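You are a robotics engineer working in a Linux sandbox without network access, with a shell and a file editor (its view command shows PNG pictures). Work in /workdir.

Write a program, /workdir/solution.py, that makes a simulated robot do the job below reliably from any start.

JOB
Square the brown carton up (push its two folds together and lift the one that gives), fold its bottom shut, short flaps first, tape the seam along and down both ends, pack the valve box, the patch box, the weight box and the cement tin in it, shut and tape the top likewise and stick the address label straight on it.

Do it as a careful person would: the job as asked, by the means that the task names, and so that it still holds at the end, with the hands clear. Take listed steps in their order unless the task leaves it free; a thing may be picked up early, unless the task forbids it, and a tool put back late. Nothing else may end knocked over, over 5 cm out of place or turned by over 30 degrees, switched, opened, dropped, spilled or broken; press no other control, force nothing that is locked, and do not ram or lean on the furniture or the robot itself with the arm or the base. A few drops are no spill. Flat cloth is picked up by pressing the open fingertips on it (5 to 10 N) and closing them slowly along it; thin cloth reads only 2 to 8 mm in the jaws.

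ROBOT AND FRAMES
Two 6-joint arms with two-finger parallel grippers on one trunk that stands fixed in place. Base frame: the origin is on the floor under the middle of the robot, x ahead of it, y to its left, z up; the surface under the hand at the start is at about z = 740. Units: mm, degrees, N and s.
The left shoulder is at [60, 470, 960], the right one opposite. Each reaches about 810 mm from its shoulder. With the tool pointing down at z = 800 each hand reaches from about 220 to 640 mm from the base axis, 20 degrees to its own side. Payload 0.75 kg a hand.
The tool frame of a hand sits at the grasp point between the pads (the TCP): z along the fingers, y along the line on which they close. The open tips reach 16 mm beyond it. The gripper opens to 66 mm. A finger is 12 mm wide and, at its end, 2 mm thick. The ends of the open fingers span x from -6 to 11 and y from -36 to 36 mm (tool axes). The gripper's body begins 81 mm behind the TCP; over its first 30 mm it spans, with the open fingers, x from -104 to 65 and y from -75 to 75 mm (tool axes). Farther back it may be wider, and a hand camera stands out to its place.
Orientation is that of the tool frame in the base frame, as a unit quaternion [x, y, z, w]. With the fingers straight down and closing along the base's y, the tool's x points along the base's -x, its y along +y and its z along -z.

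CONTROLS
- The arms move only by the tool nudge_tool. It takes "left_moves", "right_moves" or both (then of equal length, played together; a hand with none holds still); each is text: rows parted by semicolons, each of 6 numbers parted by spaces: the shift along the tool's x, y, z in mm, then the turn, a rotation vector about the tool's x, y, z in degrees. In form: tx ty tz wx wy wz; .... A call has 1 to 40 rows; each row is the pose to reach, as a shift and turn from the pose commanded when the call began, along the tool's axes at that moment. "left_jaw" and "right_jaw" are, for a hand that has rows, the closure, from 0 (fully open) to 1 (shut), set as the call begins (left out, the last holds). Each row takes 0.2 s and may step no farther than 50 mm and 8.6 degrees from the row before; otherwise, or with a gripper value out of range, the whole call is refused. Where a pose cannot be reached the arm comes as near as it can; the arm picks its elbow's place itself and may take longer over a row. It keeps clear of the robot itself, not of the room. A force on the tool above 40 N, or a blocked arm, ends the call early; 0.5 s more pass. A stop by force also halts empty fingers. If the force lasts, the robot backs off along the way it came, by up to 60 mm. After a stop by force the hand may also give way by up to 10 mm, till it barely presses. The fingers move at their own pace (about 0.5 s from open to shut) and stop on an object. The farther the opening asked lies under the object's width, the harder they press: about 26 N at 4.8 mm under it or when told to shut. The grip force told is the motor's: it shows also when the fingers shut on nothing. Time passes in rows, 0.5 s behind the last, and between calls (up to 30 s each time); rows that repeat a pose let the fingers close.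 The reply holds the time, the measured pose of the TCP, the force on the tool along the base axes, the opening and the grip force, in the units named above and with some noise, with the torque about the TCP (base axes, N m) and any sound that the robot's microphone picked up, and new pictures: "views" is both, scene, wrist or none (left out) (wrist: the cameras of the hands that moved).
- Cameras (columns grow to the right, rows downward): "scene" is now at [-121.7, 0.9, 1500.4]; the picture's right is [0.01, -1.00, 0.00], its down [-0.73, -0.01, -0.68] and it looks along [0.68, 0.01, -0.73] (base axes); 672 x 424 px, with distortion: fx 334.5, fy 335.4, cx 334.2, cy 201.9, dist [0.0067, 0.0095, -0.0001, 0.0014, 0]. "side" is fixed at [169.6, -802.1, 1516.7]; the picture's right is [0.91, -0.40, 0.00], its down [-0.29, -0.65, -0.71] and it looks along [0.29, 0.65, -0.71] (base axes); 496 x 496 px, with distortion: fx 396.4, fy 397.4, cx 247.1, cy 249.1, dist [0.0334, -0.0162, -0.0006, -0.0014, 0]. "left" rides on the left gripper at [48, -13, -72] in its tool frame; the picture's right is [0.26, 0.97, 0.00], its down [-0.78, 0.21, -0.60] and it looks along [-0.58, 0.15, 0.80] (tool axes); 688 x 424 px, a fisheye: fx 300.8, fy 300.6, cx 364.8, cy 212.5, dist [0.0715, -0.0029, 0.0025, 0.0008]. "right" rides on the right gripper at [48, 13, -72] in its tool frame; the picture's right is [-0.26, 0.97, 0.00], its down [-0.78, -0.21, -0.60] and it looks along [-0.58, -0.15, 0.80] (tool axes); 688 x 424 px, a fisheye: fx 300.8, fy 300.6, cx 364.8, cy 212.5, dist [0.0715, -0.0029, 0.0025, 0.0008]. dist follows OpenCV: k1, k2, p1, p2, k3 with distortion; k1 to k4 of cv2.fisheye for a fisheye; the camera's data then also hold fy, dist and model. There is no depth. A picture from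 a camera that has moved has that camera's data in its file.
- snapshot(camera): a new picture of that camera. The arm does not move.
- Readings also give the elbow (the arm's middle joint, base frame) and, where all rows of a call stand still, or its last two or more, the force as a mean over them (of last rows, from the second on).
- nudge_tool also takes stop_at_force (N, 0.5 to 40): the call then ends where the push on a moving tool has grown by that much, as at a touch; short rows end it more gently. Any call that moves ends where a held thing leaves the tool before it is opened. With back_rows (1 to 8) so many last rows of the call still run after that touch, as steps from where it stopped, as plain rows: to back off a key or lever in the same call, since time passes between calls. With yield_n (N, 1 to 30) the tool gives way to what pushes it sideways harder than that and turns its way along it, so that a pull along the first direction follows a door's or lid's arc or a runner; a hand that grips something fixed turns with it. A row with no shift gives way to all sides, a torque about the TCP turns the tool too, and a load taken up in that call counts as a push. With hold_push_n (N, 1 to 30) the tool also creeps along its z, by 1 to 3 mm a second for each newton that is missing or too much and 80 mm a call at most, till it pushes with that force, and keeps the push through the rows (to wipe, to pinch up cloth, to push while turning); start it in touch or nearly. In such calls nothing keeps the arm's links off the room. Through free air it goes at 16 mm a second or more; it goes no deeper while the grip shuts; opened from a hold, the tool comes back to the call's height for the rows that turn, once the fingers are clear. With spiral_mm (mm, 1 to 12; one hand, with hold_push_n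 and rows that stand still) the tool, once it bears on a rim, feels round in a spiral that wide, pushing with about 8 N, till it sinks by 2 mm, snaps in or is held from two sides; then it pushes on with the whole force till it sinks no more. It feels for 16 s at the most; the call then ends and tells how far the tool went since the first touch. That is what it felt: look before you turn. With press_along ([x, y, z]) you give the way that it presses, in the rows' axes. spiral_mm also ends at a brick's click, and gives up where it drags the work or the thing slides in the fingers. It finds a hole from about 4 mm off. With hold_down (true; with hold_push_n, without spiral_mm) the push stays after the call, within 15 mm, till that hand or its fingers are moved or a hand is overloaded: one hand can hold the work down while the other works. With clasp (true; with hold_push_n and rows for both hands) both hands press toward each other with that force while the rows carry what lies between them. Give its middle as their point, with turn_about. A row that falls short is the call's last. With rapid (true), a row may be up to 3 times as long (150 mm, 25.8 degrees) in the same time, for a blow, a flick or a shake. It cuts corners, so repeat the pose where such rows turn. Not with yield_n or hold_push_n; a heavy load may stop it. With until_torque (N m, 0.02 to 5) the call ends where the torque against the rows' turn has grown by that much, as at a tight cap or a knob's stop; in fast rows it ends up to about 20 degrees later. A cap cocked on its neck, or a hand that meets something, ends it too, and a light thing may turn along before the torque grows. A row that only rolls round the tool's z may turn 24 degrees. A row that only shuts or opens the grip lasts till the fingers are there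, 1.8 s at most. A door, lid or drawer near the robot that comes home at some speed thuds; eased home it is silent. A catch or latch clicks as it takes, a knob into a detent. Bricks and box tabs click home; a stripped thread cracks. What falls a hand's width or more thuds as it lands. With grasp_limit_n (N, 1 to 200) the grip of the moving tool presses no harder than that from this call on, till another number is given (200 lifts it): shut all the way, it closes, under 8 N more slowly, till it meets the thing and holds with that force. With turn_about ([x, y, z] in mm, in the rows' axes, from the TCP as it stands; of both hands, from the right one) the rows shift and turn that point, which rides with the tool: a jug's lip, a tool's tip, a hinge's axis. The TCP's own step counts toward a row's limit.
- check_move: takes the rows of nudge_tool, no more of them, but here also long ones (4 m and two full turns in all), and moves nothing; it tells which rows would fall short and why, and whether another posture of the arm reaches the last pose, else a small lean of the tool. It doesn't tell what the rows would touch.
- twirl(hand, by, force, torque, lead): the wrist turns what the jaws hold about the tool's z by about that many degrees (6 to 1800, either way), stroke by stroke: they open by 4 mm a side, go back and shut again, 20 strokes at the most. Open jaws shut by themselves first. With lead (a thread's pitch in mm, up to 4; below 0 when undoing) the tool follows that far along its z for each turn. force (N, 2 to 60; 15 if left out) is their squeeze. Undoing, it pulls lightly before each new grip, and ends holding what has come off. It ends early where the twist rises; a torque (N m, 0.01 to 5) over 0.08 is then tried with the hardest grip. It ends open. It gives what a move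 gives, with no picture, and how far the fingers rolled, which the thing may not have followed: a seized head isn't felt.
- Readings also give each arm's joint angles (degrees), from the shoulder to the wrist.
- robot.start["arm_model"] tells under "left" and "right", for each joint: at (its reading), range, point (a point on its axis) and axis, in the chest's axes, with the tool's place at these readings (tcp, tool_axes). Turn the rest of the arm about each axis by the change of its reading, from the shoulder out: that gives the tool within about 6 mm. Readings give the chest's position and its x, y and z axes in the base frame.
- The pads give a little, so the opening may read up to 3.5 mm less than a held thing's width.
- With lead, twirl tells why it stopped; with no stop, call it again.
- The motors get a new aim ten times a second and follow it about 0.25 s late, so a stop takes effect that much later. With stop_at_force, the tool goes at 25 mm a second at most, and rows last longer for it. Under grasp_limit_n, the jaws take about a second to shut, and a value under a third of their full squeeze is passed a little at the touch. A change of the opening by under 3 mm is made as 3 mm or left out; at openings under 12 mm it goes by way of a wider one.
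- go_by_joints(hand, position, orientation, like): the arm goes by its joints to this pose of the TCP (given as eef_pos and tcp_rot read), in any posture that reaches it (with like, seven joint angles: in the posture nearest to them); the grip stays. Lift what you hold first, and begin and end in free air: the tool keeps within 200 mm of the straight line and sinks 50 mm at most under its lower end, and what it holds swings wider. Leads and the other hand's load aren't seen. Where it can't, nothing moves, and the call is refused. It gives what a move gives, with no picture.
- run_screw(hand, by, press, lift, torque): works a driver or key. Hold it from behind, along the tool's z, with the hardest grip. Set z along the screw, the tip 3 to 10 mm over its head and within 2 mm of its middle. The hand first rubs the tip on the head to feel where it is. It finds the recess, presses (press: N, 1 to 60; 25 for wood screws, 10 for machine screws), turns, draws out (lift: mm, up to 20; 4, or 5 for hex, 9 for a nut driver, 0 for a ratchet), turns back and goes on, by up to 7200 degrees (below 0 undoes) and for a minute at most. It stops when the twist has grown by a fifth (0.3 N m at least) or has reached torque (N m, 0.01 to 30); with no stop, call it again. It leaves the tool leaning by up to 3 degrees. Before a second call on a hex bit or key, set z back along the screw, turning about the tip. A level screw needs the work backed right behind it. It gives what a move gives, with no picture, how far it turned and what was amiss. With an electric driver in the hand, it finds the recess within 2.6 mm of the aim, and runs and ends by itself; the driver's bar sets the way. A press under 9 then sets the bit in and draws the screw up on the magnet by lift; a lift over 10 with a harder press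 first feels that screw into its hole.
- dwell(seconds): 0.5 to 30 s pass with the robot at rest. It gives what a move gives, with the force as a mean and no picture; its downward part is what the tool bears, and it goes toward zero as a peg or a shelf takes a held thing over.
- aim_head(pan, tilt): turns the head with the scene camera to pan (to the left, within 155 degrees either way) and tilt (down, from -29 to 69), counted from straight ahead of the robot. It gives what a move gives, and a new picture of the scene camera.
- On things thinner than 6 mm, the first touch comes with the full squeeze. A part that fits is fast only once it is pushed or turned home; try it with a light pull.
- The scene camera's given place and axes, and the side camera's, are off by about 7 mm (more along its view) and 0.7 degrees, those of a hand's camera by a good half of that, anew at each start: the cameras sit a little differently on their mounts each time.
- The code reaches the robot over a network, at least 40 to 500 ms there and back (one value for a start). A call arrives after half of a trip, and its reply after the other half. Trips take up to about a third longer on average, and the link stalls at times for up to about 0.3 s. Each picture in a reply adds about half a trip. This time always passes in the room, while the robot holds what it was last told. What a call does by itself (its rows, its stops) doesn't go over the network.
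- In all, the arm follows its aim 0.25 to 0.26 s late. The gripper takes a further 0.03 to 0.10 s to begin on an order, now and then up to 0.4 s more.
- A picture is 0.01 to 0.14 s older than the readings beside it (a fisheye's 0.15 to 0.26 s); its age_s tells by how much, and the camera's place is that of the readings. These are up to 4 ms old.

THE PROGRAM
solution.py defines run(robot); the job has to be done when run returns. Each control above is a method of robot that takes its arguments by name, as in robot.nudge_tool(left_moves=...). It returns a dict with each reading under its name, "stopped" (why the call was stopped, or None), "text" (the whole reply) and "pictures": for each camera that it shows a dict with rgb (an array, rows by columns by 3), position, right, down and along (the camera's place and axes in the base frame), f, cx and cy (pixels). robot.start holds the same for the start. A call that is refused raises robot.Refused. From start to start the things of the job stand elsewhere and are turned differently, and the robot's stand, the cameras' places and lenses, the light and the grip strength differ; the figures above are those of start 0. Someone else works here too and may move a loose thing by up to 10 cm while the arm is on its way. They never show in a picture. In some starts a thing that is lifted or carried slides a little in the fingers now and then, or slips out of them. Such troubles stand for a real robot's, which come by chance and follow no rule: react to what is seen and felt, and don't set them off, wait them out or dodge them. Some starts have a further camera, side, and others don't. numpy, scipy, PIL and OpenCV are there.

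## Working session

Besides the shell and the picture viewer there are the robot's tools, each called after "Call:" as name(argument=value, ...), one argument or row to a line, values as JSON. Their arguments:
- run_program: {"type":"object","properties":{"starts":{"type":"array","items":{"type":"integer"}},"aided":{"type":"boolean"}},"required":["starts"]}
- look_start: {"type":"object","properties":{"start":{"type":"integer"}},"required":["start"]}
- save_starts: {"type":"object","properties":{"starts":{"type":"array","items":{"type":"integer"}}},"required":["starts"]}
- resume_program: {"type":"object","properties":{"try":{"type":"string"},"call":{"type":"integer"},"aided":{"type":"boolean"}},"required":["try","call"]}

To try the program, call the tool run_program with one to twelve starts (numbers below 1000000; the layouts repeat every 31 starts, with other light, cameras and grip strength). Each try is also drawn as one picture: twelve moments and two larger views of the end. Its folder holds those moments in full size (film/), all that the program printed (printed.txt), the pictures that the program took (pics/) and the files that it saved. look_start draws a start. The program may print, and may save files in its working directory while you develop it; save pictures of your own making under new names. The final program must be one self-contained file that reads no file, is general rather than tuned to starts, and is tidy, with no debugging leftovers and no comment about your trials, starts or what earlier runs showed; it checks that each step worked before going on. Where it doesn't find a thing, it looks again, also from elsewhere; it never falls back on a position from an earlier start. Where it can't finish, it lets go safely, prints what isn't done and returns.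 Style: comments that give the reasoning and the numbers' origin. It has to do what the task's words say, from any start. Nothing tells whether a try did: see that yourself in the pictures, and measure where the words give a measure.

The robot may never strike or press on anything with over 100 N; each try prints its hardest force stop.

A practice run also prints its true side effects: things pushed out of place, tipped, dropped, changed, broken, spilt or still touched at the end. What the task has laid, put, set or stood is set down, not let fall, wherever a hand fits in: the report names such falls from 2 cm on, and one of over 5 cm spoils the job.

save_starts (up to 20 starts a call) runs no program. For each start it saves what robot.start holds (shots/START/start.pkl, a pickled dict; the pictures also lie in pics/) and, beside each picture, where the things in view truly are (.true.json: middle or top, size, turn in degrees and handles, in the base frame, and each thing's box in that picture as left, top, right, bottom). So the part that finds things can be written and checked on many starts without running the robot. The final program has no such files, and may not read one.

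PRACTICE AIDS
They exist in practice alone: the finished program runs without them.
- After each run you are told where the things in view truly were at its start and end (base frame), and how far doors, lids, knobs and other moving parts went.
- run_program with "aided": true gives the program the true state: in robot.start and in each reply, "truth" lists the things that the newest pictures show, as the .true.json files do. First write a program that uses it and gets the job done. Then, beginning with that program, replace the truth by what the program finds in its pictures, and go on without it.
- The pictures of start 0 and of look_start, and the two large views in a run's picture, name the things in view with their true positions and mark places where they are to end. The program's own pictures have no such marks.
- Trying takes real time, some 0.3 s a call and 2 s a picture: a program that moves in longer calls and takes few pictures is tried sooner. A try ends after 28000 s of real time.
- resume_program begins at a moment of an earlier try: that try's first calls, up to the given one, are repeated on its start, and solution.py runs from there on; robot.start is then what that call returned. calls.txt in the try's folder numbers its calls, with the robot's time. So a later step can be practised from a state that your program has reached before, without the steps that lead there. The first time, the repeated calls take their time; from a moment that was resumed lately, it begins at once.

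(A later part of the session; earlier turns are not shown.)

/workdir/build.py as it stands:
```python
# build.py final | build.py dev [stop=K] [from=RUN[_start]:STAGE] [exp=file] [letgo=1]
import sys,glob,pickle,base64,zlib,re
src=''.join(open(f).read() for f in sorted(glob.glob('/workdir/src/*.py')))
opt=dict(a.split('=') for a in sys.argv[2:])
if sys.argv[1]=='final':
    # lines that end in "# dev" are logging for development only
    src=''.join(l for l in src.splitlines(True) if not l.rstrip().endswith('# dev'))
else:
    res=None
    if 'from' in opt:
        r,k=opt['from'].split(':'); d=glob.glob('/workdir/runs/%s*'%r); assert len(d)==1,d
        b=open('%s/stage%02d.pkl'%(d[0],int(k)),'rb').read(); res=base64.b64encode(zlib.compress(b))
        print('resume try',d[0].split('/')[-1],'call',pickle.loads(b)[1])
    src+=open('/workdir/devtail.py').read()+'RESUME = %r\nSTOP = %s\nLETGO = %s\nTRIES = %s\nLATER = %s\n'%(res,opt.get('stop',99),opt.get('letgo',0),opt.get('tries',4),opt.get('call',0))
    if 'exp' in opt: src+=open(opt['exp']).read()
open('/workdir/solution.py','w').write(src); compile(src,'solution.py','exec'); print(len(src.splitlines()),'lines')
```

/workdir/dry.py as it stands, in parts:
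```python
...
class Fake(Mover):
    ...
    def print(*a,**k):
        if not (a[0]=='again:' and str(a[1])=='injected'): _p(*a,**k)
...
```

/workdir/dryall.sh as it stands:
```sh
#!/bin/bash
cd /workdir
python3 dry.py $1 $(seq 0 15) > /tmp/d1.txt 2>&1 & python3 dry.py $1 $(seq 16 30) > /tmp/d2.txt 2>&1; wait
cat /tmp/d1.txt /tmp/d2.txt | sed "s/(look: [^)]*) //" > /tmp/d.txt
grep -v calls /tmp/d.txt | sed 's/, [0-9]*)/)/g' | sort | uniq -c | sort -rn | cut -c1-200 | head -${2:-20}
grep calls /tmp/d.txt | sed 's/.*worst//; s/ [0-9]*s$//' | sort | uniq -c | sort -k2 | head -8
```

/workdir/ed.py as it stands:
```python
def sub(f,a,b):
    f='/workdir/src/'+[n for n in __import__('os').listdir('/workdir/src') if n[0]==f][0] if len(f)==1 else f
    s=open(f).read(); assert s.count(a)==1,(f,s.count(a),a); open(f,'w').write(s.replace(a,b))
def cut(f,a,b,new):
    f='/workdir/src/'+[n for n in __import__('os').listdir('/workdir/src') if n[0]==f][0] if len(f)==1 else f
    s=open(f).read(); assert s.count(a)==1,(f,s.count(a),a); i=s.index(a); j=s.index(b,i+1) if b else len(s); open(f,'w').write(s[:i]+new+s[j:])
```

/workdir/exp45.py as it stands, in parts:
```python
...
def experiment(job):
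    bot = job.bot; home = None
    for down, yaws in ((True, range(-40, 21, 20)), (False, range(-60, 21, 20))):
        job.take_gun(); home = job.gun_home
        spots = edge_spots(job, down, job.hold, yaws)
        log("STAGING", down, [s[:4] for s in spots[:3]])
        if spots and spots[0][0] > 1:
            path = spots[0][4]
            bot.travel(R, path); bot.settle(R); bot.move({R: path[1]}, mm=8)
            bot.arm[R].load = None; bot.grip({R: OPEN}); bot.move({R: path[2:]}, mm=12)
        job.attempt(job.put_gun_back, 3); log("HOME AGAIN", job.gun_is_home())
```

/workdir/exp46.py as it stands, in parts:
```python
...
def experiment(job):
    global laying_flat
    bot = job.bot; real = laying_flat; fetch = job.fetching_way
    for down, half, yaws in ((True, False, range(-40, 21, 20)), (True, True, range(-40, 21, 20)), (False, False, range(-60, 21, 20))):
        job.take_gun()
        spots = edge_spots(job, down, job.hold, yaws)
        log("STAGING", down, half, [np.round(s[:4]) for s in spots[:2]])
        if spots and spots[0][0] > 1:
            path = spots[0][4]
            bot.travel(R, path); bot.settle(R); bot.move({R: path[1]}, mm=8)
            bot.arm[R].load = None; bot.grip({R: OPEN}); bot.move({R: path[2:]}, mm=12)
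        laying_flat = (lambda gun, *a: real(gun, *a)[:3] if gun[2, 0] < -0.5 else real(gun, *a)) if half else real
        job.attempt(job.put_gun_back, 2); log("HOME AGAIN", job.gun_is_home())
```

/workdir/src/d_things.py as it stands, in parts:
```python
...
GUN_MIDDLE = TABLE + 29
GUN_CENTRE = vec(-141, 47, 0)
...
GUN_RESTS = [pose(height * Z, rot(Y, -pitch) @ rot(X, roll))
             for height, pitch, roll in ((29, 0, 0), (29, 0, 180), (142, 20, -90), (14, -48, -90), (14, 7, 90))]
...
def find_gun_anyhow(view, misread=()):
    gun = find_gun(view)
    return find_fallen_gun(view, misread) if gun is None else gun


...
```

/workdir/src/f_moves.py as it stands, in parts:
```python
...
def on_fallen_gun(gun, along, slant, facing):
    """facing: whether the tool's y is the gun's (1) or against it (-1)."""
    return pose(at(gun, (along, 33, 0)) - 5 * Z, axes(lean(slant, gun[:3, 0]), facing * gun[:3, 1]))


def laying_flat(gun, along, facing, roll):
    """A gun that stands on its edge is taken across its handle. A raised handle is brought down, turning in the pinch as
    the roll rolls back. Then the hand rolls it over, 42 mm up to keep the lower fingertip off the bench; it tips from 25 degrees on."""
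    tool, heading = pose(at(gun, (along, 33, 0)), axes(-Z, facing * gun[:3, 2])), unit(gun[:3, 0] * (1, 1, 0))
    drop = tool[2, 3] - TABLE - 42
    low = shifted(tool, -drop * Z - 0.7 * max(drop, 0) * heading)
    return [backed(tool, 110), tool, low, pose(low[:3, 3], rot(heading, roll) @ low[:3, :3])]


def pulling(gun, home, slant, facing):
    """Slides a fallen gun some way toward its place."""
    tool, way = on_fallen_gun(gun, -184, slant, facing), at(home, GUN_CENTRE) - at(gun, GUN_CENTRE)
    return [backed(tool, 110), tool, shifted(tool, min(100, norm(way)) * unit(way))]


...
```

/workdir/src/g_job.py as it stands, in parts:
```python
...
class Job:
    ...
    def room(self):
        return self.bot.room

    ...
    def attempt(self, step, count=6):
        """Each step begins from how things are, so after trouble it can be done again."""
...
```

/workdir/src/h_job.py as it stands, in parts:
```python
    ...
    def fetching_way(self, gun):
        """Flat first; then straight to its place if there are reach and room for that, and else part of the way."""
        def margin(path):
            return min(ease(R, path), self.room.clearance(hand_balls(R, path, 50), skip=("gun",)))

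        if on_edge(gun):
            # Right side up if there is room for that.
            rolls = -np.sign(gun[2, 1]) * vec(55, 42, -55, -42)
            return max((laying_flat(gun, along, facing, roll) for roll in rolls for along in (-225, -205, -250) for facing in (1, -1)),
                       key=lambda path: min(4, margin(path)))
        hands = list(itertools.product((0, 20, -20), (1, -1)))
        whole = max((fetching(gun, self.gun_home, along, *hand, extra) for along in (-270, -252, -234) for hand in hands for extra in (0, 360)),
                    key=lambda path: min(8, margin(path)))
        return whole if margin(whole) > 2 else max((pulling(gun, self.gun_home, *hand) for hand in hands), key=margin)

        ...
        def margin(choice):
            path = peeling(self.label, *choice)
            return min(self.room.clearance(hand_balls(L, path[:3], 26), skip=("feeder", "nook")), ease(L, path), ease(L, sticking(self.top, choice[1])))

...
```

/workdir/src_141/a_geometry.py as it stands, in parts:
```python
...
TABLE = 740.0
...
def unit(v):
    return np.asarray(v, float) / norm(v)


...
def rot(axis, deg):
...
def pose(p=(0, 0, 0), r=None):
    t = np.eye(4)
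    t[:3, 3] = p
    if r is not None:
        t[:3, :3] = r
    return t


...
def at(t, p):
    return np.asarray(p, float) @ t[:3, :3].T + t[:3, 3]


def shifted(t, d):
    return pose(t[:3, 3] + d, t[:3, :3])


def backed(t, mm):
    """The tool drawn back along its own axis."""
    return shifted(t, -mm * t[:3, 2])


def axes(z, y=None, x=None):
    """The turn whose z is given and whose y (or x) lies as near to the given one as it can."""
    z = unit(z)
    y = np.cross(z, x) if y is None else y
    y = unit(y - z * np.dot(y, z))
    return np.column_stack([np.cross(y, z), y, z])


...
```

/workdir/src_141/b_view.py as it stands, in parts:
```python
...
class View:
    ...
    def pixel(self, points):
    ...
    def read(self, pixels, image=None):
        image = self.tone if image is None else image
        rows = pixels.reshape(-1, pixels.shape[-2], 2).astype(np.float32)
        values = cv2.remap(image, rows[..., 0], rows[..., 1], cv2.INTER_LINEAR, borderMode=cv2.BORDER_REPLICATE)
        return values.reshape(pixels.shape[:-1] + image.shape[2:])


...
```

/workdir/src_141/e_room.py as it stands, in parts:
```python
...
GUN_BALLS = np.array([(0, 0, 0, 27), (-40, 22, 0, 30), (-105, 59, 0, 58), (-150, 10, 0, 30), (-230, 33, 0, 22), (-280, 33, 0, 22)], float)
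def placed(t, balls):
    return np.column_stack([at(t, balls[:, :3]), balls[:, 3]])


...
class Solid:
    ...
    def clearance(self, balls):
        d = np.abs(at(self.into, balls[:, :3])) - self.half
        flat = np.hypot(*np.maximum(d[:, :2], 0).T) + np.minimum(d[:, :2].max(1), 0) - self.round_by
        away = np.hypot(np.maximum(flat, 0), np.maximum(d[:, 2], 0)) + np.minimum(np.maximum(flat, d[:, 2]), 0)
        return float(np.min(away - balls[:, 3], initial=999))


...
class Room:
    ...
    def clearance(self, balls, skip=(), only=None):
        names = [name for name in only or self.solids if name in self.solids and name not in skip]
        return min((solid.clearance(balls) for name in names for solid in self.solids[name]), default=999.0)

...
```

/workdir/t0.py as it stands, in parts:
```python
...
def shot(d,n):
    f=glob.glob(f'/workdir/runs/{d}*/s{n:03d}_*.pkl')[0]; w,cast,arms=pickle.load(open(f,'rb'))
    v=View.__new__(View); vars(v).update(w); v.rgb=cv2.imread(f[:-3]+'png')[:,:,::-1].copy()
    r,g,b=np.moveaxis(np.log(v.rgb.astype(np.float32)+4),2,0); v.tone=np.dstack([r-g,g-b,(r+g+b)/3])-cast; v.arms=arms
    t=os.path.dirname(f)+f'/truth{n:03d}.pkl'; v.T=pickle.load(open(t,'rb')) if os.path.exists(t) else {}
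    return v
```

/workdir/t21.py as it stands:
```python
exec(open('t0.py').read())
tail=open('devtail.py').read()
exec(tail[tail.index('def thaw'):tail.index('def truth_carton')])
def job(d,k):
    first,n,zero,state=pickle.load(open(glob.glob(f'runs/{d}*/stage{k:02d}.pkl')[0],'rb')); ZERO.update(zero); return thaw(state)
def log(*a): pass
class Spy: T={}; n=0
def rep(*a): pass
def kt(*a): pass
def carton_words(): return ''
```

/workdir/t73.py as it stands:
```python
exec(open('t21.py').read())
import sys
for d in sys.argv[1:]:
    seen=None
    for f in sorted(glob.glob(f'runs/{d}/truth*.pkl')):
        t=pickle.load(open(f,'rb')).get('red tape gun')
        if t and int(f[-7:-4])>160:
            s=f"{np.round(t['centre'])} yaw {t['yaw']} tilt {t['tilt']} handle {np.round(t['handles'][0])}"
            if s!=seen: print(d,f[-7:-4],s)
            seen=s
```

View /workdir/runs/148_start118/film.png

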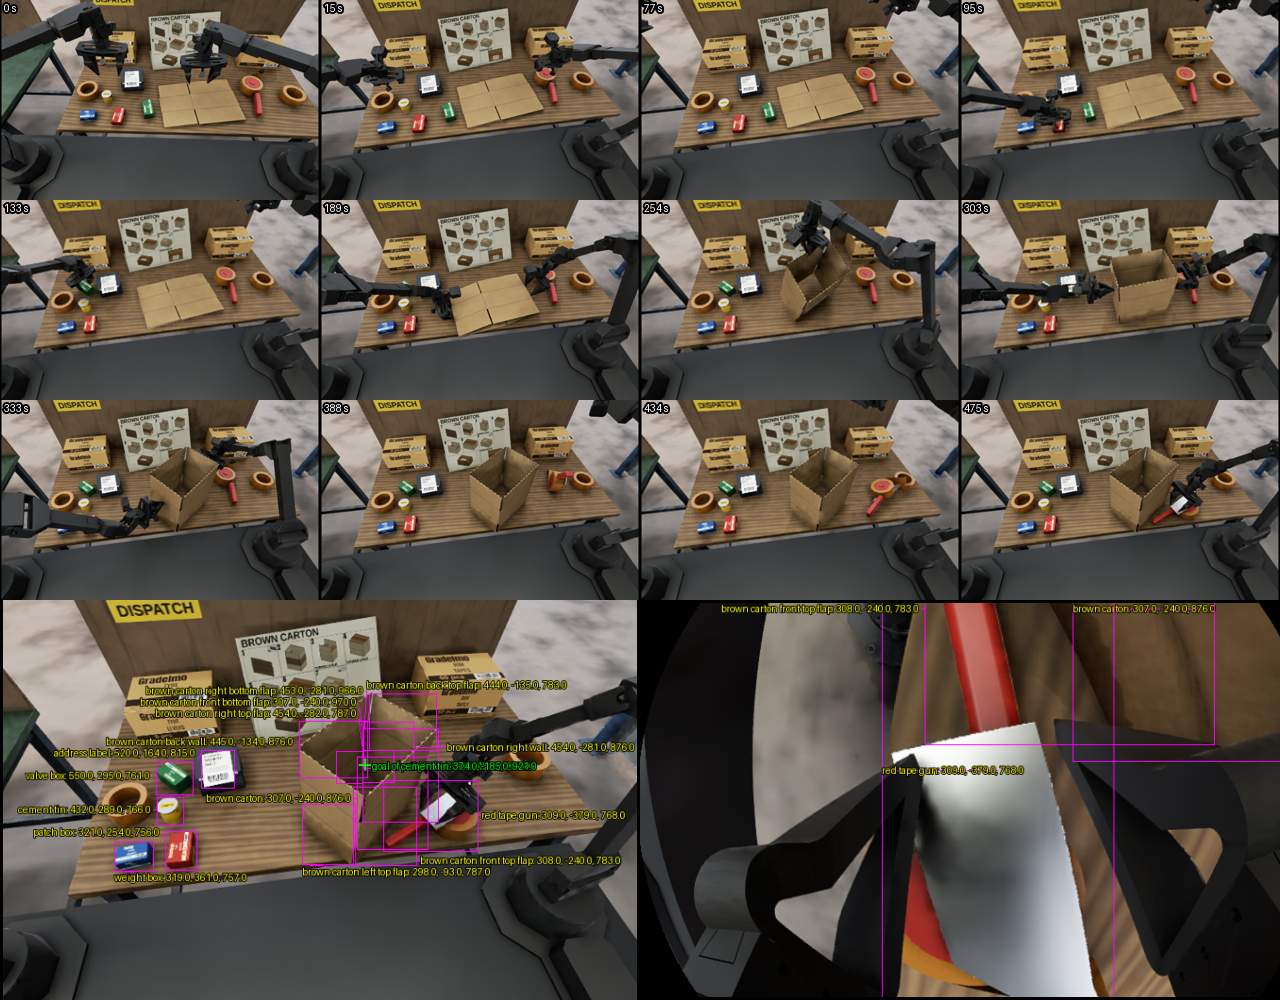

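```bash
cd /workdir; grep -n "def clearance" -A16 src/e_room.py; grep -n "def gun_solids" -A6 src/*.py; sed -n '/^def pulling/,/^def [a-z_]*(.*$/p' src/f_moves.py | head -12; sed -n '/^def fetching/,/^# ---/p' src/f_moves.py | head -24; cat > t75.py <<'E'
exec(open('t21.py').read())
v=shot('148_start118/../148_start118',239); g=find_gun_anyhow(v)
im=cv2.imread('runs/148_start118/s239_right.png'); im=cv2.resize(im,None,fx=2,fy=2)
for x in (-150,-170,-190,-210):
    for y in (0,33,66):
        p=v.pixel(at(g,np.array([(x,y,-28.)])))[0]*2; cv2.circle(im,tuple(int(c) for c in p),3,(0,255,0),-1)
        if y==0: cv2.putText(im,str(x),tuple(int(c) for c in p),0,0.5,(255,255,0),1)
cv2.imwrite('v/a.png',im)
E
python3 t75.py
```

```text
42:    def clearance(self, balls):
43-        d = np.abs(at(self.into, balls[:, :3])) - self.half
44-        flat = np.hypot(*np.maximum(d[:, :2], 0).T) + np.minimum(d[:, :2].max(1), 0) - self.round_by
45-        away = np.hypot(np.maximum(flat, 0), np.maximum(d[:, 2], 0)) + np.minimum(np.maximum(flat, d[:, 2]), 0)
46-        return float(np.min(away - balls[:, 3], initial=999))
47-
48-
49-def good_solid(good):
50-    a, b, h = good.size
51-    return Solid(good.frame, (-a / 2, -b / 2, 0), (a / 2, b / 2, h), a / 2 * good.round)
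52-
53-
54-def carton_solid(top, above):
55-    return Solid(top, (-95, -130, TABLE - top[2, 3]), (95, 130, above))
56-
57-
58-def gun_solids(frame):
--
79:    def clearance(self, balls, skip=(), only=None):
80-        names = [name for name in only or self.solids if name in self.solids and name not in skip]
81-        return min((solid.clearance(balls) for name in names for solid in self.solids[name]), default=999.0)
82-
83-    def map_bench(self, view, known):
84-        """Finds the bench's front and left edges, and whatever else stands on it. known: point clouds to leave out."""
85-        xs, ys = np.arange(190, 670, 5.0), np.arange(-950, 750, 5.0)
86-        pixels = view.pixel(grid(xs, ys, [TABLE])).reshape(len(xs), len(ys), 2)
87-        wood = colour_mask(view, "wood").astype(np.uint8)
88-        for points in known:
89-            cv2.fillConvexPoly(wood, cv2.convexHull(view.pixel(points).round().astype(np.int32)), 1)
90-        bare = (view.read(pixels, wood) > 0) & view.holds(pixels)
91-        bare = cv2.morphologyEx(bare.astype(np.uint8), cv2.MORPH_OPEN, disc(5)) > 0
92-        # The top's front face is wood too, and seems to add a little.
93-        self.front = np.median(xs[bare[:, np.abs(ys + 200) < 300].argmax(0)]) + 5
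94-        self.left = np.median(ys[::-1][bare[xs > self.front + 20, ::-1].argmax(1)])
95-        # The picture board and the stock cartons stand at the bench's back; nothing of the job lies as far.
src/e_room.py:58:def gun_solids(frame):
src/e_room.py-59-    return [Solid(frame, (-159, 5, -29), (-51, 113, 29), 54), Solid(frame, (-295, 20, -29), (-160, 46, 18)),
src/e_room.py-60-            Solid(frame, (-180, -12, -29), (12, 32, 26))]
src/e_room.py-61-
src/e_room.py-62-
src/e_room.py-63-def feeder_solids(label):
src/e_room.py-64-    """The feeder with the label's free end, and the nook under that end, which only a slanting finger gets into."""
def pulling(gun, home, slant, facing):
    """Slides a fallen gun some way toward its place."""
    tool, way = on_fallen_gun(gun, -184, slant, facing), at(home, GUN_CENTRE) - at(gun, GUN_CENTRE)
    return [backed(tool, 110), tool, shifted(tool, min(100, norm(way)) * unit(way))]


def fetching(gun, home, along, slant, facing, extra_turn):
def fetching(gun, home, along, slant, facing, extra_turn):
    """A fallen gun is taken by its handle's tail, so that it swings down to hang. It can then be turned about the
    plumb line and be laid down with the right side up: the hand slants, which leaves the nose ahead, and sinks round it.
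    extra_turn: 0, or 360 to turn the other way round."""
    tool, reach = on_fallen_gun(gun, along, slant, facing), 10 - along
    nose = at(home, (10, 33, 0))
    arc = [pose(nose + reach * (Z * sin(a) - home[:3, 0] * cos(a)) - (5 + 17 * sin(a)) * Z, axes(lean(tilt, home[:3, 0]), facing * home[:3, 1]))
           for a, tilt in zip((76, 65, 50, 35, 20, 10, 0), (35, 35, 30, 25, 20, 15, 10))]
    up, over = shifted(tool, (reach + 40) * Z), shifted(arc[0], 60 * Z)
    turn = wrap(yaw_of(home) + 90 - math.degrees(math.atan2(gun[1, 1], gun[0, 1])), 360)
    turn -= math.copysign(extra_turn, turn)
    swing = [pose(blend(up, over, s)[:3, 3], rot(Z, s * turn) @ up[:3, :3]) for s in np.linspace(0, 1, 9)]
    return [backed(tool, 110), tool] + swing + [over] + arc


def shoving(axis, out):
    """Both hands against the end walls; low down, they come more from above so as to stay over the robot's stand."""
    low = np.interp(axis[2, 3] - TABLE, (80, 160), (1, 0))
    return {L: axis @ tips((HALF_LONG + 3 + out) * Y, lean(78 - 21 * low, -Y), X),
            R: axis @ tips(-(HALF_LONG + 3 + out) * Y, lean(78 - 12 * low, Y), Z)}


def sliding(start, goal):
    """The tips can't hold the full carton sideways: it only goes within some 15 degrees of its seam, which the armsTraceback (most recent call last):
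  File "/workdir/t75.py", line 6, in <module>
    p=v.pixel(at(g,np.array([(x,y,-28.)])))[0]*2; cv2.circle(im,tuple(int(c) for c in p),3,(0,255,0),-1)
              ~~^^^^^^^^^^^^^^^^^^^^^^^^^^
  File "src", line 93, in at
TypeError: 'NoneType' object is not subscriptable
```

View /workdir/v/a.png

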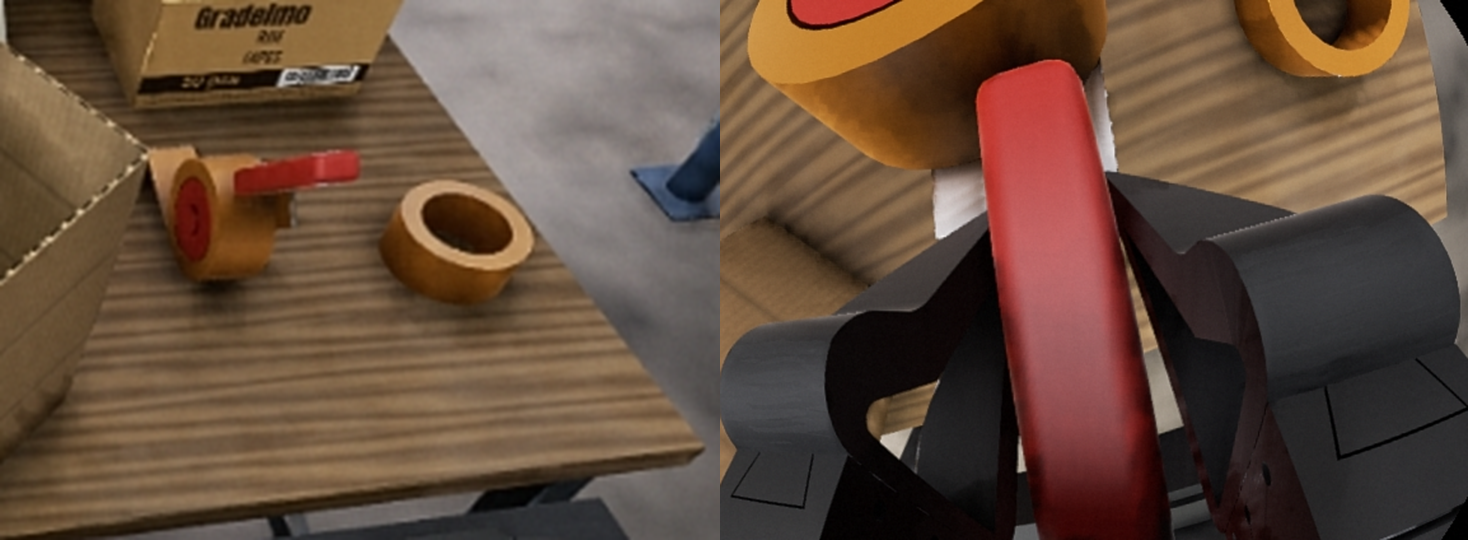

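```bash
cd /workdir; grep -n "^def axes" -A6 src/a_geometry.py; python3 - <<'E'
from ed import *
cut('f','def laying_flat(','def pulling(','''def laying_flat(gun, along, facing, roll):
    """A gun that stands on its edge is taken across its handle. A raised handle is brought down, turning in the pinch as
    the roll rolls back. Then the hand rolls it over, 42 mm up to keep the lower fingertip off the bench; it tips from 25 degrees on.
    Returns the hand's path and where the gun will lie."""
    tool, heading = pose(at(gun, (along, 33, 0)), axes(-Z, facing * gun[:3, 2])), unit(gun[:3, 0] * (1, 1, 0))
    drop = tool[2, 3] - TABLE - 42
    low = shifted(tool, -drop * Z - 0.7 * max(drop, 0) * heading)
    up = np.sign(-roll * gun[2, 1]) * Z
    lying = pose((*low[:2, 3], GUN_MIDDLE), axes(up, np.cross(up, heading))) @ pose((-along, -33, 0))
    return [backed(tool, 110), tool, low, pose(low[:3, 3], rot(heading, roll) @ low[:3, :3])], lying


''')
sub('f','''    """Slides a fallen gun some way toward its place."""
    tool, way = on_fallen_gun(gun, -184, slant, facing), at(home, GUN_CENTRE) - at(gun, GUN_CENTRE)''',
'''    """Slides a fallen gun some way toward its place. Upside down, its side plate covers the handle's front."""
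    tool, way = on_fallen_gun(gun, -184 if gun[2, 2] > 0 else -216, slant, facing), at(home, GUN_CENTRE) - at(gun, GUN_CENTRE)''')
sub('h','''            return max((laying_flat(gun, along, facing, roll) for roll in rolls for along in (-225, -205, -250) for facing in (1, -1)),
                       key=lambda path: min(4, margin(path)))''','''            ways = (laying_flat(gun, along, facing, roll) for roll in rolls for along in (-225, -205, -250) for facing in (1, -1))
            return max(ways, key=lambda way: min(4, margin(way[0]), self.room.clearance(placed(way[1], GUN_BALLS), skip=("gun",))))[0]''')
s=open('exp46.py').read()
s=s.replace("((True, False, range(-40, 21, 20)), (True, True, range(-40, 21, 20)), (False, False, range(-60, 21, 20)))","((True, False, range(-40, 21, 20)), (True, False, (-40, 20)))").replace("        laying_flat = (lambda gun, *a: real(gun, *a)[:3] if gun[2, 0] < -0.5 else real(gun, *a)) if half else real\n","").replace("job.attempt(job.put_gun_back, 2)","job.attempt(job.put_gun_back, 3)")
open('exp47.py','w').write(s)
E
python3 build.py dev tries=6 >/dev/null; cat > t76.py <<'E'
exec(open('t21.py').read())
for rest in GUN_RESTS[2:]:
    gun=pose((450,-500,TABLE),rot(Z,-20))@rest
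    for roll in (55,-55):
        path,lying=laying_flat(gun,-225,1,roll)
        rolled=path[-1][:3,:3]@path[1][:3,:3].T@gun[:3,:3]
        print(np.round(gun[2,:3],2),roll,'rolled z',rolled[2,2].round(2),'lying z',lying[2,2],'y dot',(rolled[:,1]@lying[:3,1]).round(2),'x dot',(gun[:3,0]@lying[:3,0]).round(2),at(lying,(-225,33,0)).round(),path[-1][:3,3].round(),np.linalg.det(lying).round(2))
E
python3 t76.py; python3 build.py dev stop=5 exp=exp47.py tries=6
```

```text
105:def axes(z, y=None, x=None):
106-    """The turn whose z is given and whose y (or x) lies as near to the given one as it can."""
107-    z = unit(z)
108-    y = np.cross(z, x) if y is None else y
109-    y = unit(y - z * np.dot(y, z))
110-    return np.column_stack([np.cross(y, z), y, z])
111-
[ 0.3 -0.9  0. ] 55 rolled z 0.82 lying z 1.0 y dot 0.77 x dot 0.94 [ 262. -432.  769.] [ 262. -432.  782.] 1.0
[ 0.3 -0.9  0. ] -55 rolled z -0.82 lying z -1.0 y dot 0.77 x dot 0.94 [ 262. -432.  769.] [ 262. -432.  782.] 1.0
[-0.7 -0.7  0. ] 55 rolled z 0.82 lying z 1.0 y dot 0.55 x dot 0.67 [ 208. -412.  769.] [ 208. -412.  782.] 1.0
[-0.7 -0.7  0. ] -55 rolled z -0.82 lying z -1.0 y dot 0.55 x dot 0.67 [ 208. -412.  769.] [ 208. -412.  782.] 1.0
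[0.1 1.  0. ] 55 rolled z -0.82 lying z -1.0 y dot 0.81 x dot 0.99 [ 236. -422.  769.] [ 236. -422.  782.] 1.0
[0.1 1.  0. ] -55 rolled z 0.82 lying z 1.0 y dot 0.81 x dot 0.99 [ 236. -422.  769.] [ 236. -422.  782.] 1.0
2910 lines
```

Call:
run_program(
  starts=[118,121],
  aided=true,
)

```text
start 118: the program ran to its end; ended at 549 s after 264 calls; force stops 0; side effects: none; picture: runs/149_start118/film.png
truly, at the start (base frame, mm): brown carton middle [419.0, -111.0, 742.0], turned -82.0 degrees; valve box middle [364.0, 70.0, 761.0], turned 11.0 degrees; brown carton inside top [375.0, -117.0, 828.0], turned -82.0 degrees; patch box middle [320.0, 213.0, 756.0], turned -4.0 degrees; weight box middle [319.0, 361.0, 757.0], turned -83.0 degrees; cement tin middle [432.0, 289.0, 766.0], turned 92.0 degrees; address label middle [520.0, 164.0, 815.0], turned -83.0 degrees; brown carton left bottom flap middle [325.0, -88.0, 749.0], turned to 0.0 degrees (shut 90.0, open 0.0); brown carton front bottom flap middle [326.0, -124.0, 742.0], turned to 0.0 degrees (shut 90.0, open 0.0); brown carton left wall middle [414.0, -76.0, 749.0], turned to 2.0 degrees (shut 90.0, open 0.0); brown carton back bottom flap middle [349.0, -292.0, 752.0], turned to 0.0 degrees (shut 90.0, open 0.0); brown carton back wall middle [442.0, -279.0, 752.0], turned to 178.0 degrees (shut 90.0, open 0.0); brown carton left top flap middle [503.0, -64.0, 749.0], turned to 0.0 degrees (shut 90.0, open 0.0); brown carton front top flap middle [512.0, -98.0, 742.0], turned to 0.0 degrees (shut 90.0, open 0.0); brown carton right bottom flap middle [358.0, -326.0, 745.0], turned to -0.0 degrees (shut 90.0, open 0.0); brown carton right wall middle [447.0, -314.0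, 745.0], turned to 2.0 degrees (shut 90.0, open 0.0)
truly, at the end (base frame, mm): brown carton middle [308.0, -240.0, 876.0], turned -52.0 degrees; valve box middle [546.0, 294.0, 761.0], turned 44.0 degrees; brown carton inside top [376.0, -186.0, 921.0], turned -52.0 degrees; patch box middle [323.0, 252.0, 756.0], turned 0.0 degrees; weight box middle [319.0, 361.0, 757.0], turned -83.0 degrees; cement tin middle [432.0, 289.0, 766.0], turned 92.0 degrees; address label middle [520.0, 164.0, 815.0], turned -83.0 degrees; brown carton right bottom flap middle [452.0, -283.0, 966.0], turned to -0.0 degrees (shut 90.0, open 0.0); brown carton front bottom flap middle [308.0, -240.0, 970.0], turned to 0.0 degrees (shut 90.0, open 0.0); brown carton right wall middle [453.0, -282.0, 876.0], turned to 89.2 degrees (shut 90.0, open 0.0); brown carton back bottom flap middle [445.0, -134.0, 970.0], turned to 0.5 degrees (shut 90.0, open 0.0); brown carton back wall middle [445.0, -134.0, 876.0], turned to 90.8 degrees (shut 90.0, open 0.0); brown carton right top flap middle [453.0, -283.0, 787.0], turned to -1.2 degrees (shut 90.0, open 0.0); brown carton left bottom flap middle [301.0, -92.0, 966.0], turned to 0.3 degrees (shut 90.0, open 0.0); red tape gun middle [500.0, -494.0, 769.0], turned -12.0 degrees
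truly, parts that move: brown carton left bottom flap turns from 90 (shut) to 0 (open) degrees: 0 at the start, 0 to 0.3 on the way, 0.3 at the end; brown carton front bottom flap turns from 90 (shut) to 0 (open) degrees: 0 at the start, 0 to 0 on the way, 0 at the end; brown carton left wall turns from 90 (shut) to 0 (open) degrees: 2 at the start, 2 to 133.8 on the way, 89.2 at the end; brown carton back bottom flap turns from 90 (shut) to 0 (open) degrees: 0 at the start, -3.1 to 0.5 on the way, 0.5 at the end; brown carton back wall turns from 90 (shut) to 0 (open) degrees: 178 at the start, 46.2 to 178 on the way, 90.8 at the end; brown carton left top flap turns from 90 (shut) to 0 (open) degrees: 0 at the start, -0.1 to 0 on the way, -0.1 at the end; brown carton front top flap turns from 90 (shut) to 0 (open) degrees: 0 at the start, 0 to 0.9 on the way, 0.9 at the end; brown carton right bottom flap turns from 90 (shut) to 0 (open) degrees: -0 at the start, -0 to -0 on the way, -0 at the end
reached step 5

start 121: the program ran to its end; ended at 543 s after 271 calls; force stops 0; side effects: none; picture: runs/149_start121/film.png
truly, at the start (base frame, mm): brown carton middle [440.0, -215.0, 742.0], turned -90.0 degrees; valve box middle [321.0, -2.0, 761.0], turned 17.0 degrees; brown carton inside top [395.0, -215.0, 828.0], turned -90.0 degrees; patch box middle [306.0, 87.0, 756.0], turned 172.0 degrees; weight box middle [437.0, 145.0, 757.0], turned -31.0 degrees; cement tin middle [424.0, -18.0, 766.0], turned 8.0 degrees; address label middle [555.0, 30.0, 815.0], turned -90.0 degrees; brown carton back bottom flap middle [346.0, -385.0, 752.0], turned to 0.0 degrees (shut 90.0, open 0.0); brown carton back wall middle [440.0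, -385.0, 752.0], turned to 178.0 degrees (shut 90.0, open 0.0); brown carton front bottom flap middle [346.0, -215.0, 742.0], turned to 0.0 degrees (shut 90.0, open 0.0); brown carton right bottom flap middle [350.0, -420.0, 745.0], turned to -0.0 degrees (shut 90.0, open 0.0); brown carton left bottom flap middle [350.0, -180.0, 749.0], turned to 0.0 degrees (shut 90.0, open 0.0); brown carton right wall middle [440.0, -420.0, 745.0], turned to 2.0 degrees (shut 90.0, open 0.0); brown carton left wall middle [440.0, -180.0, 749.0], turned to 2.0 degrees (shut 90.0, open 0.0); brown carton back top flap middle [534.0, -385.0, 752.0], turned to 0.0 degrees (shut 90.0, open 0.0); spare tape roll middle [470.0, 250.0, 764.0], turned -90.0 degrees
truly, at the end (base frame, mm): brown carton middle [307.0, -237.0, 876.0], turned -51.0 degrees; valve box middle [546.0, 151.0, 761.0], turned 90.0 degrees; brown carton inside top [375.0, -182.0, 921.0], turned -51.0 degrees; patch box middle [336.0, 242.0, 756.0], turned 140.0 degrees; weight box middle [412.0, 135.0, 757.0], turned 0.0 degrees; cement tin middle [560.0, 253.0, 766.0], turned 8.0 degrees; address label middle [555.0, 30.0, 815.0], turned -90.0 degrees; brown carton right bottom flap middle [451.0, -276.0, 966.0], turned to 0.0 degrees (shut 90.0, open 0.0); brown carton right wall middle [451.0, -276.0, 876.0], turned to 90.5 degrees (shut 90.0, open 0.0); brown carton right top flap middle [451.0, -276.0, 787.0], turned to -0.0 degrees (shut 90.0, open 0.0); red tape gun middle [312.0, -478.0, 781.0], turned -6.0 degrees; brown carton front bottom flap middle [307.0, -237.0, 970.0], turned to 0.0 degrees (shut 90.0, open 0.0); brown carton back bottom flap middle [441.0, -126.0, 970.0], turned to 0.1 degrees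 (shut 90.0, open 0.0); leaflet middle [819.0, -320.0, 873.0], turned -90.0 degrees; brown carton back wall middle [441.0, -126.0, 876.0], turned to 89.5 degrees (shut 90.0, open 0.0); brown carton front top flap middle [308.0, -236.0, 783.0], turned to 0.9 degrees (shut 90.0, open 0.0)
truly, parts that move: brown carton back bottom flap turns from 90 (shut) to 0 (open) degrees: 0 at the start, -0.6 to 0.1 on the way, 0.1 at the end; brown carton back wall turns from 90 (shut) to 0 (open) degrees: 178 at the start, 46.4 to 178 on the way, 89.5 at the end; brown carton front bottom flap turns from 90 (shut) to 0 (open) degrees: 0 at the start, 0 to 0 on the way, 0 at the end; brown carton right bottom flap turns from 90 (shut) to 0 (open) degrees: -0 at the start, -0 to -0 on the way, 0 at the end; brown carton left bottom flap turns from 90 (shut) to 0 (open) degrees: 0 at the start, 0 to 0 on the way, -0 at the end; brown carton right wall turns from 90 (shut) to 0 (open) degrees: 2 at the start, 2 to 133.6 on the way, 90.5 at the end; brown carton left wall turns from 90 (shut) to 0 (open) degrees: 2 at the start, 2 to 133.6 on the way, 90.5 at the end; brown carton back top flap turns from 90 (shut) to 0 (open) degrees: 0 at the start, 0 to 0.1 on the way, 0.1 at the end
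reached step 5
again: the tape gun can't be put in its place [('put_gun_back', 2386), ('fetch_gun', 2316)]
Trying again, as the tape gun can't be put in its place.
again: the tape gun can't be put in its place [('put_gun_back', 2386), ('fetch_gun', 2316)]
Trying again, as the tape gun can't be put in its place.
again: the tape gun can't be put in its place [('put_gun_back', 2386), ('fetch_gun', 2316)]
```

```bash
cd /workdir; for s in 118 121; do echo == $s; sed -n '/STAGING/,$p' runs/149_start$s/log.txt | cut -c1-170; done; python3 t73.py 149_start118 149_start121
```

```text
== 118
#174 STAGING True False [array([  22.,  500., -480.,    0.]), array([  22.,  500., -530.,    0.])]
#181 gun [ 620.5 -501.8  754. ] -10 4.097243276444516e-17
#184 gun [ 620.5 -501.8  754. ] -10 4.097243276444516e-17
#188 tail r at [ 447.4 -472.3  899. ] err [-0.7 -0.7 -0.1] [-0.2 -0.   0.5] F [-2.2  0.6  4. ] w 35.3
#193 gun [ 553.1 -610.1  769. ] -23 1.0
#196 gun [ 553.1 -610.1  769. ] -23 1.0
#200 tail r at [ 350.2 -487.3  764.5] err [-1.2 -0.4  0.5] [ 0.  -0.  -0.4] F [-1.9 -0.4  6.2] w 21.8
#207 gun [ 631.8 -566.1  769. ] -11 1.0
#207 HOME AGAIN True
#210 gun [ 633.3 -566.9  769. ] -11 1.0
#219 held [  50.8   -0.7 -196.6   -8.4   -0.2] 0.83 w 21.8 roller [ -73.  -434.6 -119.1]
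#219 STAGING True False [array([  12.,  540., -430.,   20.]), array([  12.,  540., -480.,   20.])]
#226 gun [ 591.3 -319.6  769. ] 107 1.0
#229 gun [ 591.3 -319.6  769. ] 107 1.0
#233 tail r at [ 620.4 -502.4  774.4] err [ 6.7  2.8 10.4] [ 0.4 -1.5  0.1] F [-11.4   1.5  10.9] w 0.0
#237 gun [ 559.1 -444.6  882. ] 12 5.75395780113925e-17
#240 gun [ 559.1 -444.6  882. ] 12 5.75395780113925e-17
#244 tail r at [ 361.4 -487.2  773.6] err [-1.9 -1.2 -0.4] [-0.1  0.3  0.7] F [0.5 0.6 5.8] w 35.6
#249 gun [ 601.  -528.8  769. ] 7 1.0
#252 gun [ 601.  -528.8  769. ] 7 1.0
#256 tail r at [ 363.1 -526.8  763.5] err [-1.6 -0.7 -0.5] [ 0.   0.1 -0.3] F [ 0.3 -0.3  7.3] w 21.8
#264 gun [ 630.  -566.9  769. ] -11 1.0
#264 HOME AGAIN True
== 121
#190 STAGING True False [array([  26.,  450., -530.,  -20.]), array([  26.,  450., -570.,  -20.])]
#191 flip right [ 10.  -15.   95.    0.  -25.  140.7] True
#200 flip right [ 10.  -15.   95.   90.   25.   63.5] False
#221 PRINT again: the tape gun can't be put in its place [('put_gun_back', 2386), ('fetch_gun', 2316)]
#221 PRINT Trying again, as the tape gun can't be put in its place.
#221 seam hold [325.1 299.8 456.1]
#246 PRINT again: the tape gun can't be put in its place [('put_gun_back', 2386), ('fetch_gun', 2316)]
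#246 PRINT Trying again, as the tape gun can't be put in its place.
#246 seam hold [327.6 331.1 442.8]
#271 PRINT again: the tape gun can't be put in its place [('put_gun_back', 2386), ('fetch_gun', 2316)]
#271 FAILED experiment Trouble("the tape gun can't be put in its place") [('experiment', 2910), ('attempt', 1682), ('put_gun_back', 2386), ('fetch_gun', 2316)]
149_start118 165 [ 494. -492.  769.] yaw -13.0 tilt 0 handle [ 399. -488.  769.]
149_start118 174 [ 490. -490.  902.] yaw -13.0 tilt 39 handle [ 416. -491.  961.]
149_start118 184 [ 489. -471.  827.] yaw -3.0 tilt 90 handle [ 440. -469.  908.]
149_start118 196 [ 442. -510.  769.] yaw -25.0 tilt 0 handle [ 350. -487.  769.]
149_start118 207 [ 501. -493.  769.] yaw -12.0 tilt 0 handle [ 406. -490.  769.]
149_start118 219 [ 497. -496.  899.] yaw -16.0 tilt 40 handle [ 423. -493.  959.]
149_start118 229 [ 530. -424.  827.] yaw 17.0 tilt 90 handle [ 483. -438.  908.]
149_start118 237 [ 434. -454.  789.] yaw 18.0 tilt 90 handle [ 345. -484.  772.]
149_start118 252 [ 453. -501.  769.] yaw 6.0 tilt 0 handle [ 361. -527.  769.]
149_start118 264 [ 500. -494.  769.] yaw -12.0 tilt 0 handle [ 405. -491.  769.]
149_start121 181 [ 463. -623.  769.] yaw 5.0 tilt 0 handle [ 372. -648.  769.]
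149_start121 190 [ 460. -623.  906.] yaw 7.0 tilt 38 handle [ 389. -649.  964.]
149_start121 204 [ 312. -478.  781.] yaw -6.0 tilt 90 handle [ 225. -470.  743.]
```

View /workdir/runs/149_start121/film.png

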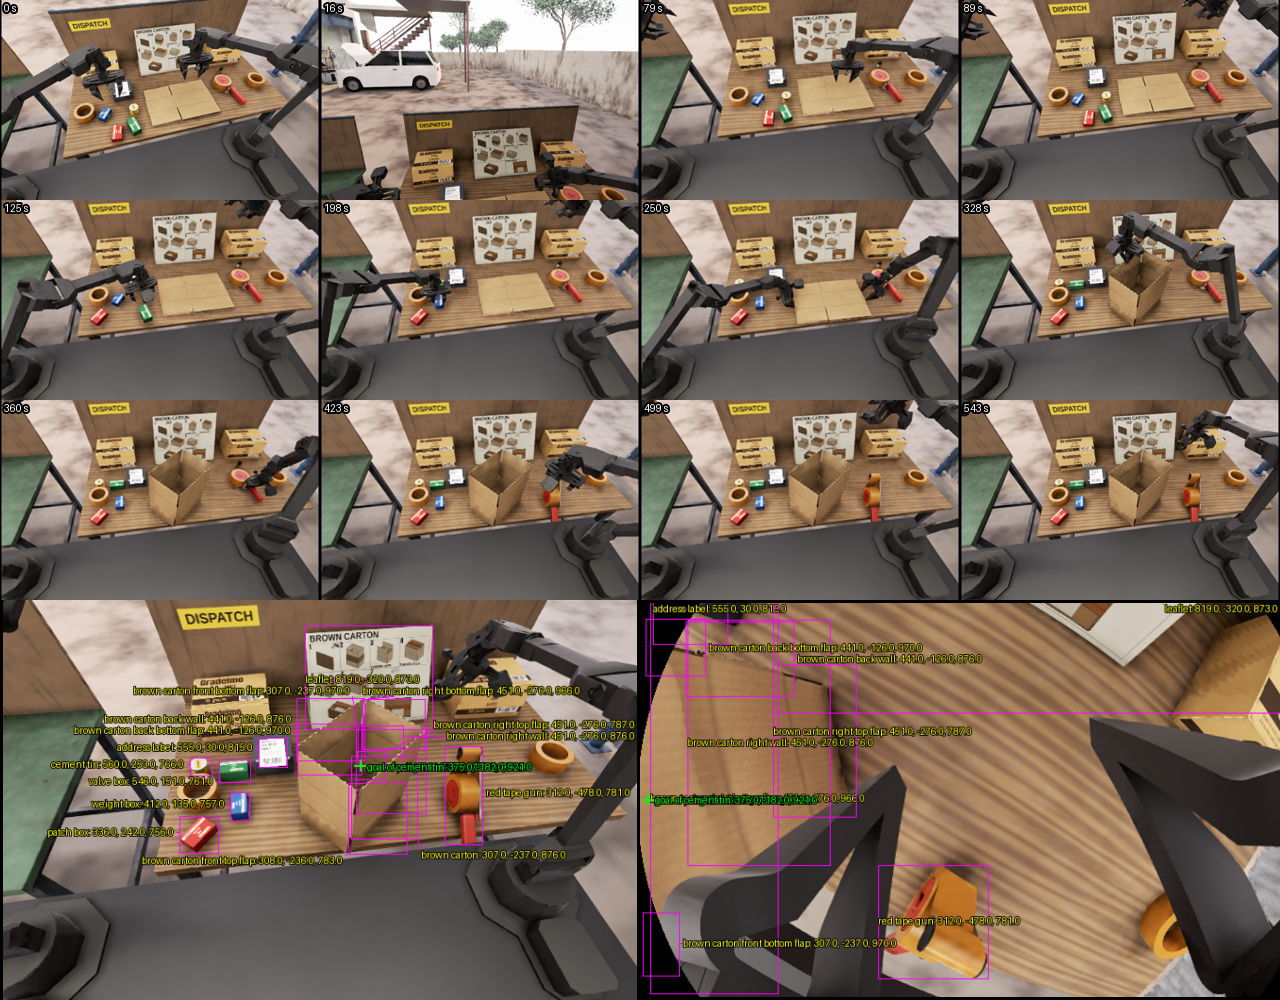

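```bash
cd /workdir; python3 build.py dev tries=6 letgo=1; ./dryall.sh 2>&1 | tail -20; python3 build.py final; python3 lint.py; cp solution.py final_150.py; rm -rf src_150; cp -r src src_150; grep -n "# dev\|log(\|rep(" solution.py | head
```

```text
2888 lines
      6 again: no room to square the carton up [('make_room'), ('plan')]
      5 Trying again, as no room to square the carton up.
      5 Trying again, as a finger has landed on the valve box.
      5 Trying again, as a finger has landed on the cement tin.
      3 again: a finger has landed on the valve box [('pack'), ('take')]
      3 again: a finger has landed on the cement tin [('pack'), ('take')]
      2 again: a finger has landed on the valve box [('make_room'), ('rearrange'), ('take')]
      2 again: a finger has landed on the cement tin [('make_room'), ('rearrange'), ('take')]
      2 Trying again, as a finger has landed on the patch box.
      1 again: a finger has landed on the weight box [('pack'), ('take')]
      1 again: a finger has landed on the patch box [('pack'), ('take')]
      1 again: a finger has landed on the patch box [('make_room'), ('rearrange'), ('take')]
      1 Trying again, as a finger has landed on the weight box.
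      1 8 FAILED make room no room to square the carton up
     28  (0, 'left', ['fold_long', 'move'])
      2  (2, 'left', ['fold_long', 'move'])
      1  (36, 'left', ['<lambda>', 'back_off'])
2717 lines
264:        r, g, b = np.moveaxis(np.log(self.rgb.astype(np.float32) + 4), 2, 0)
```

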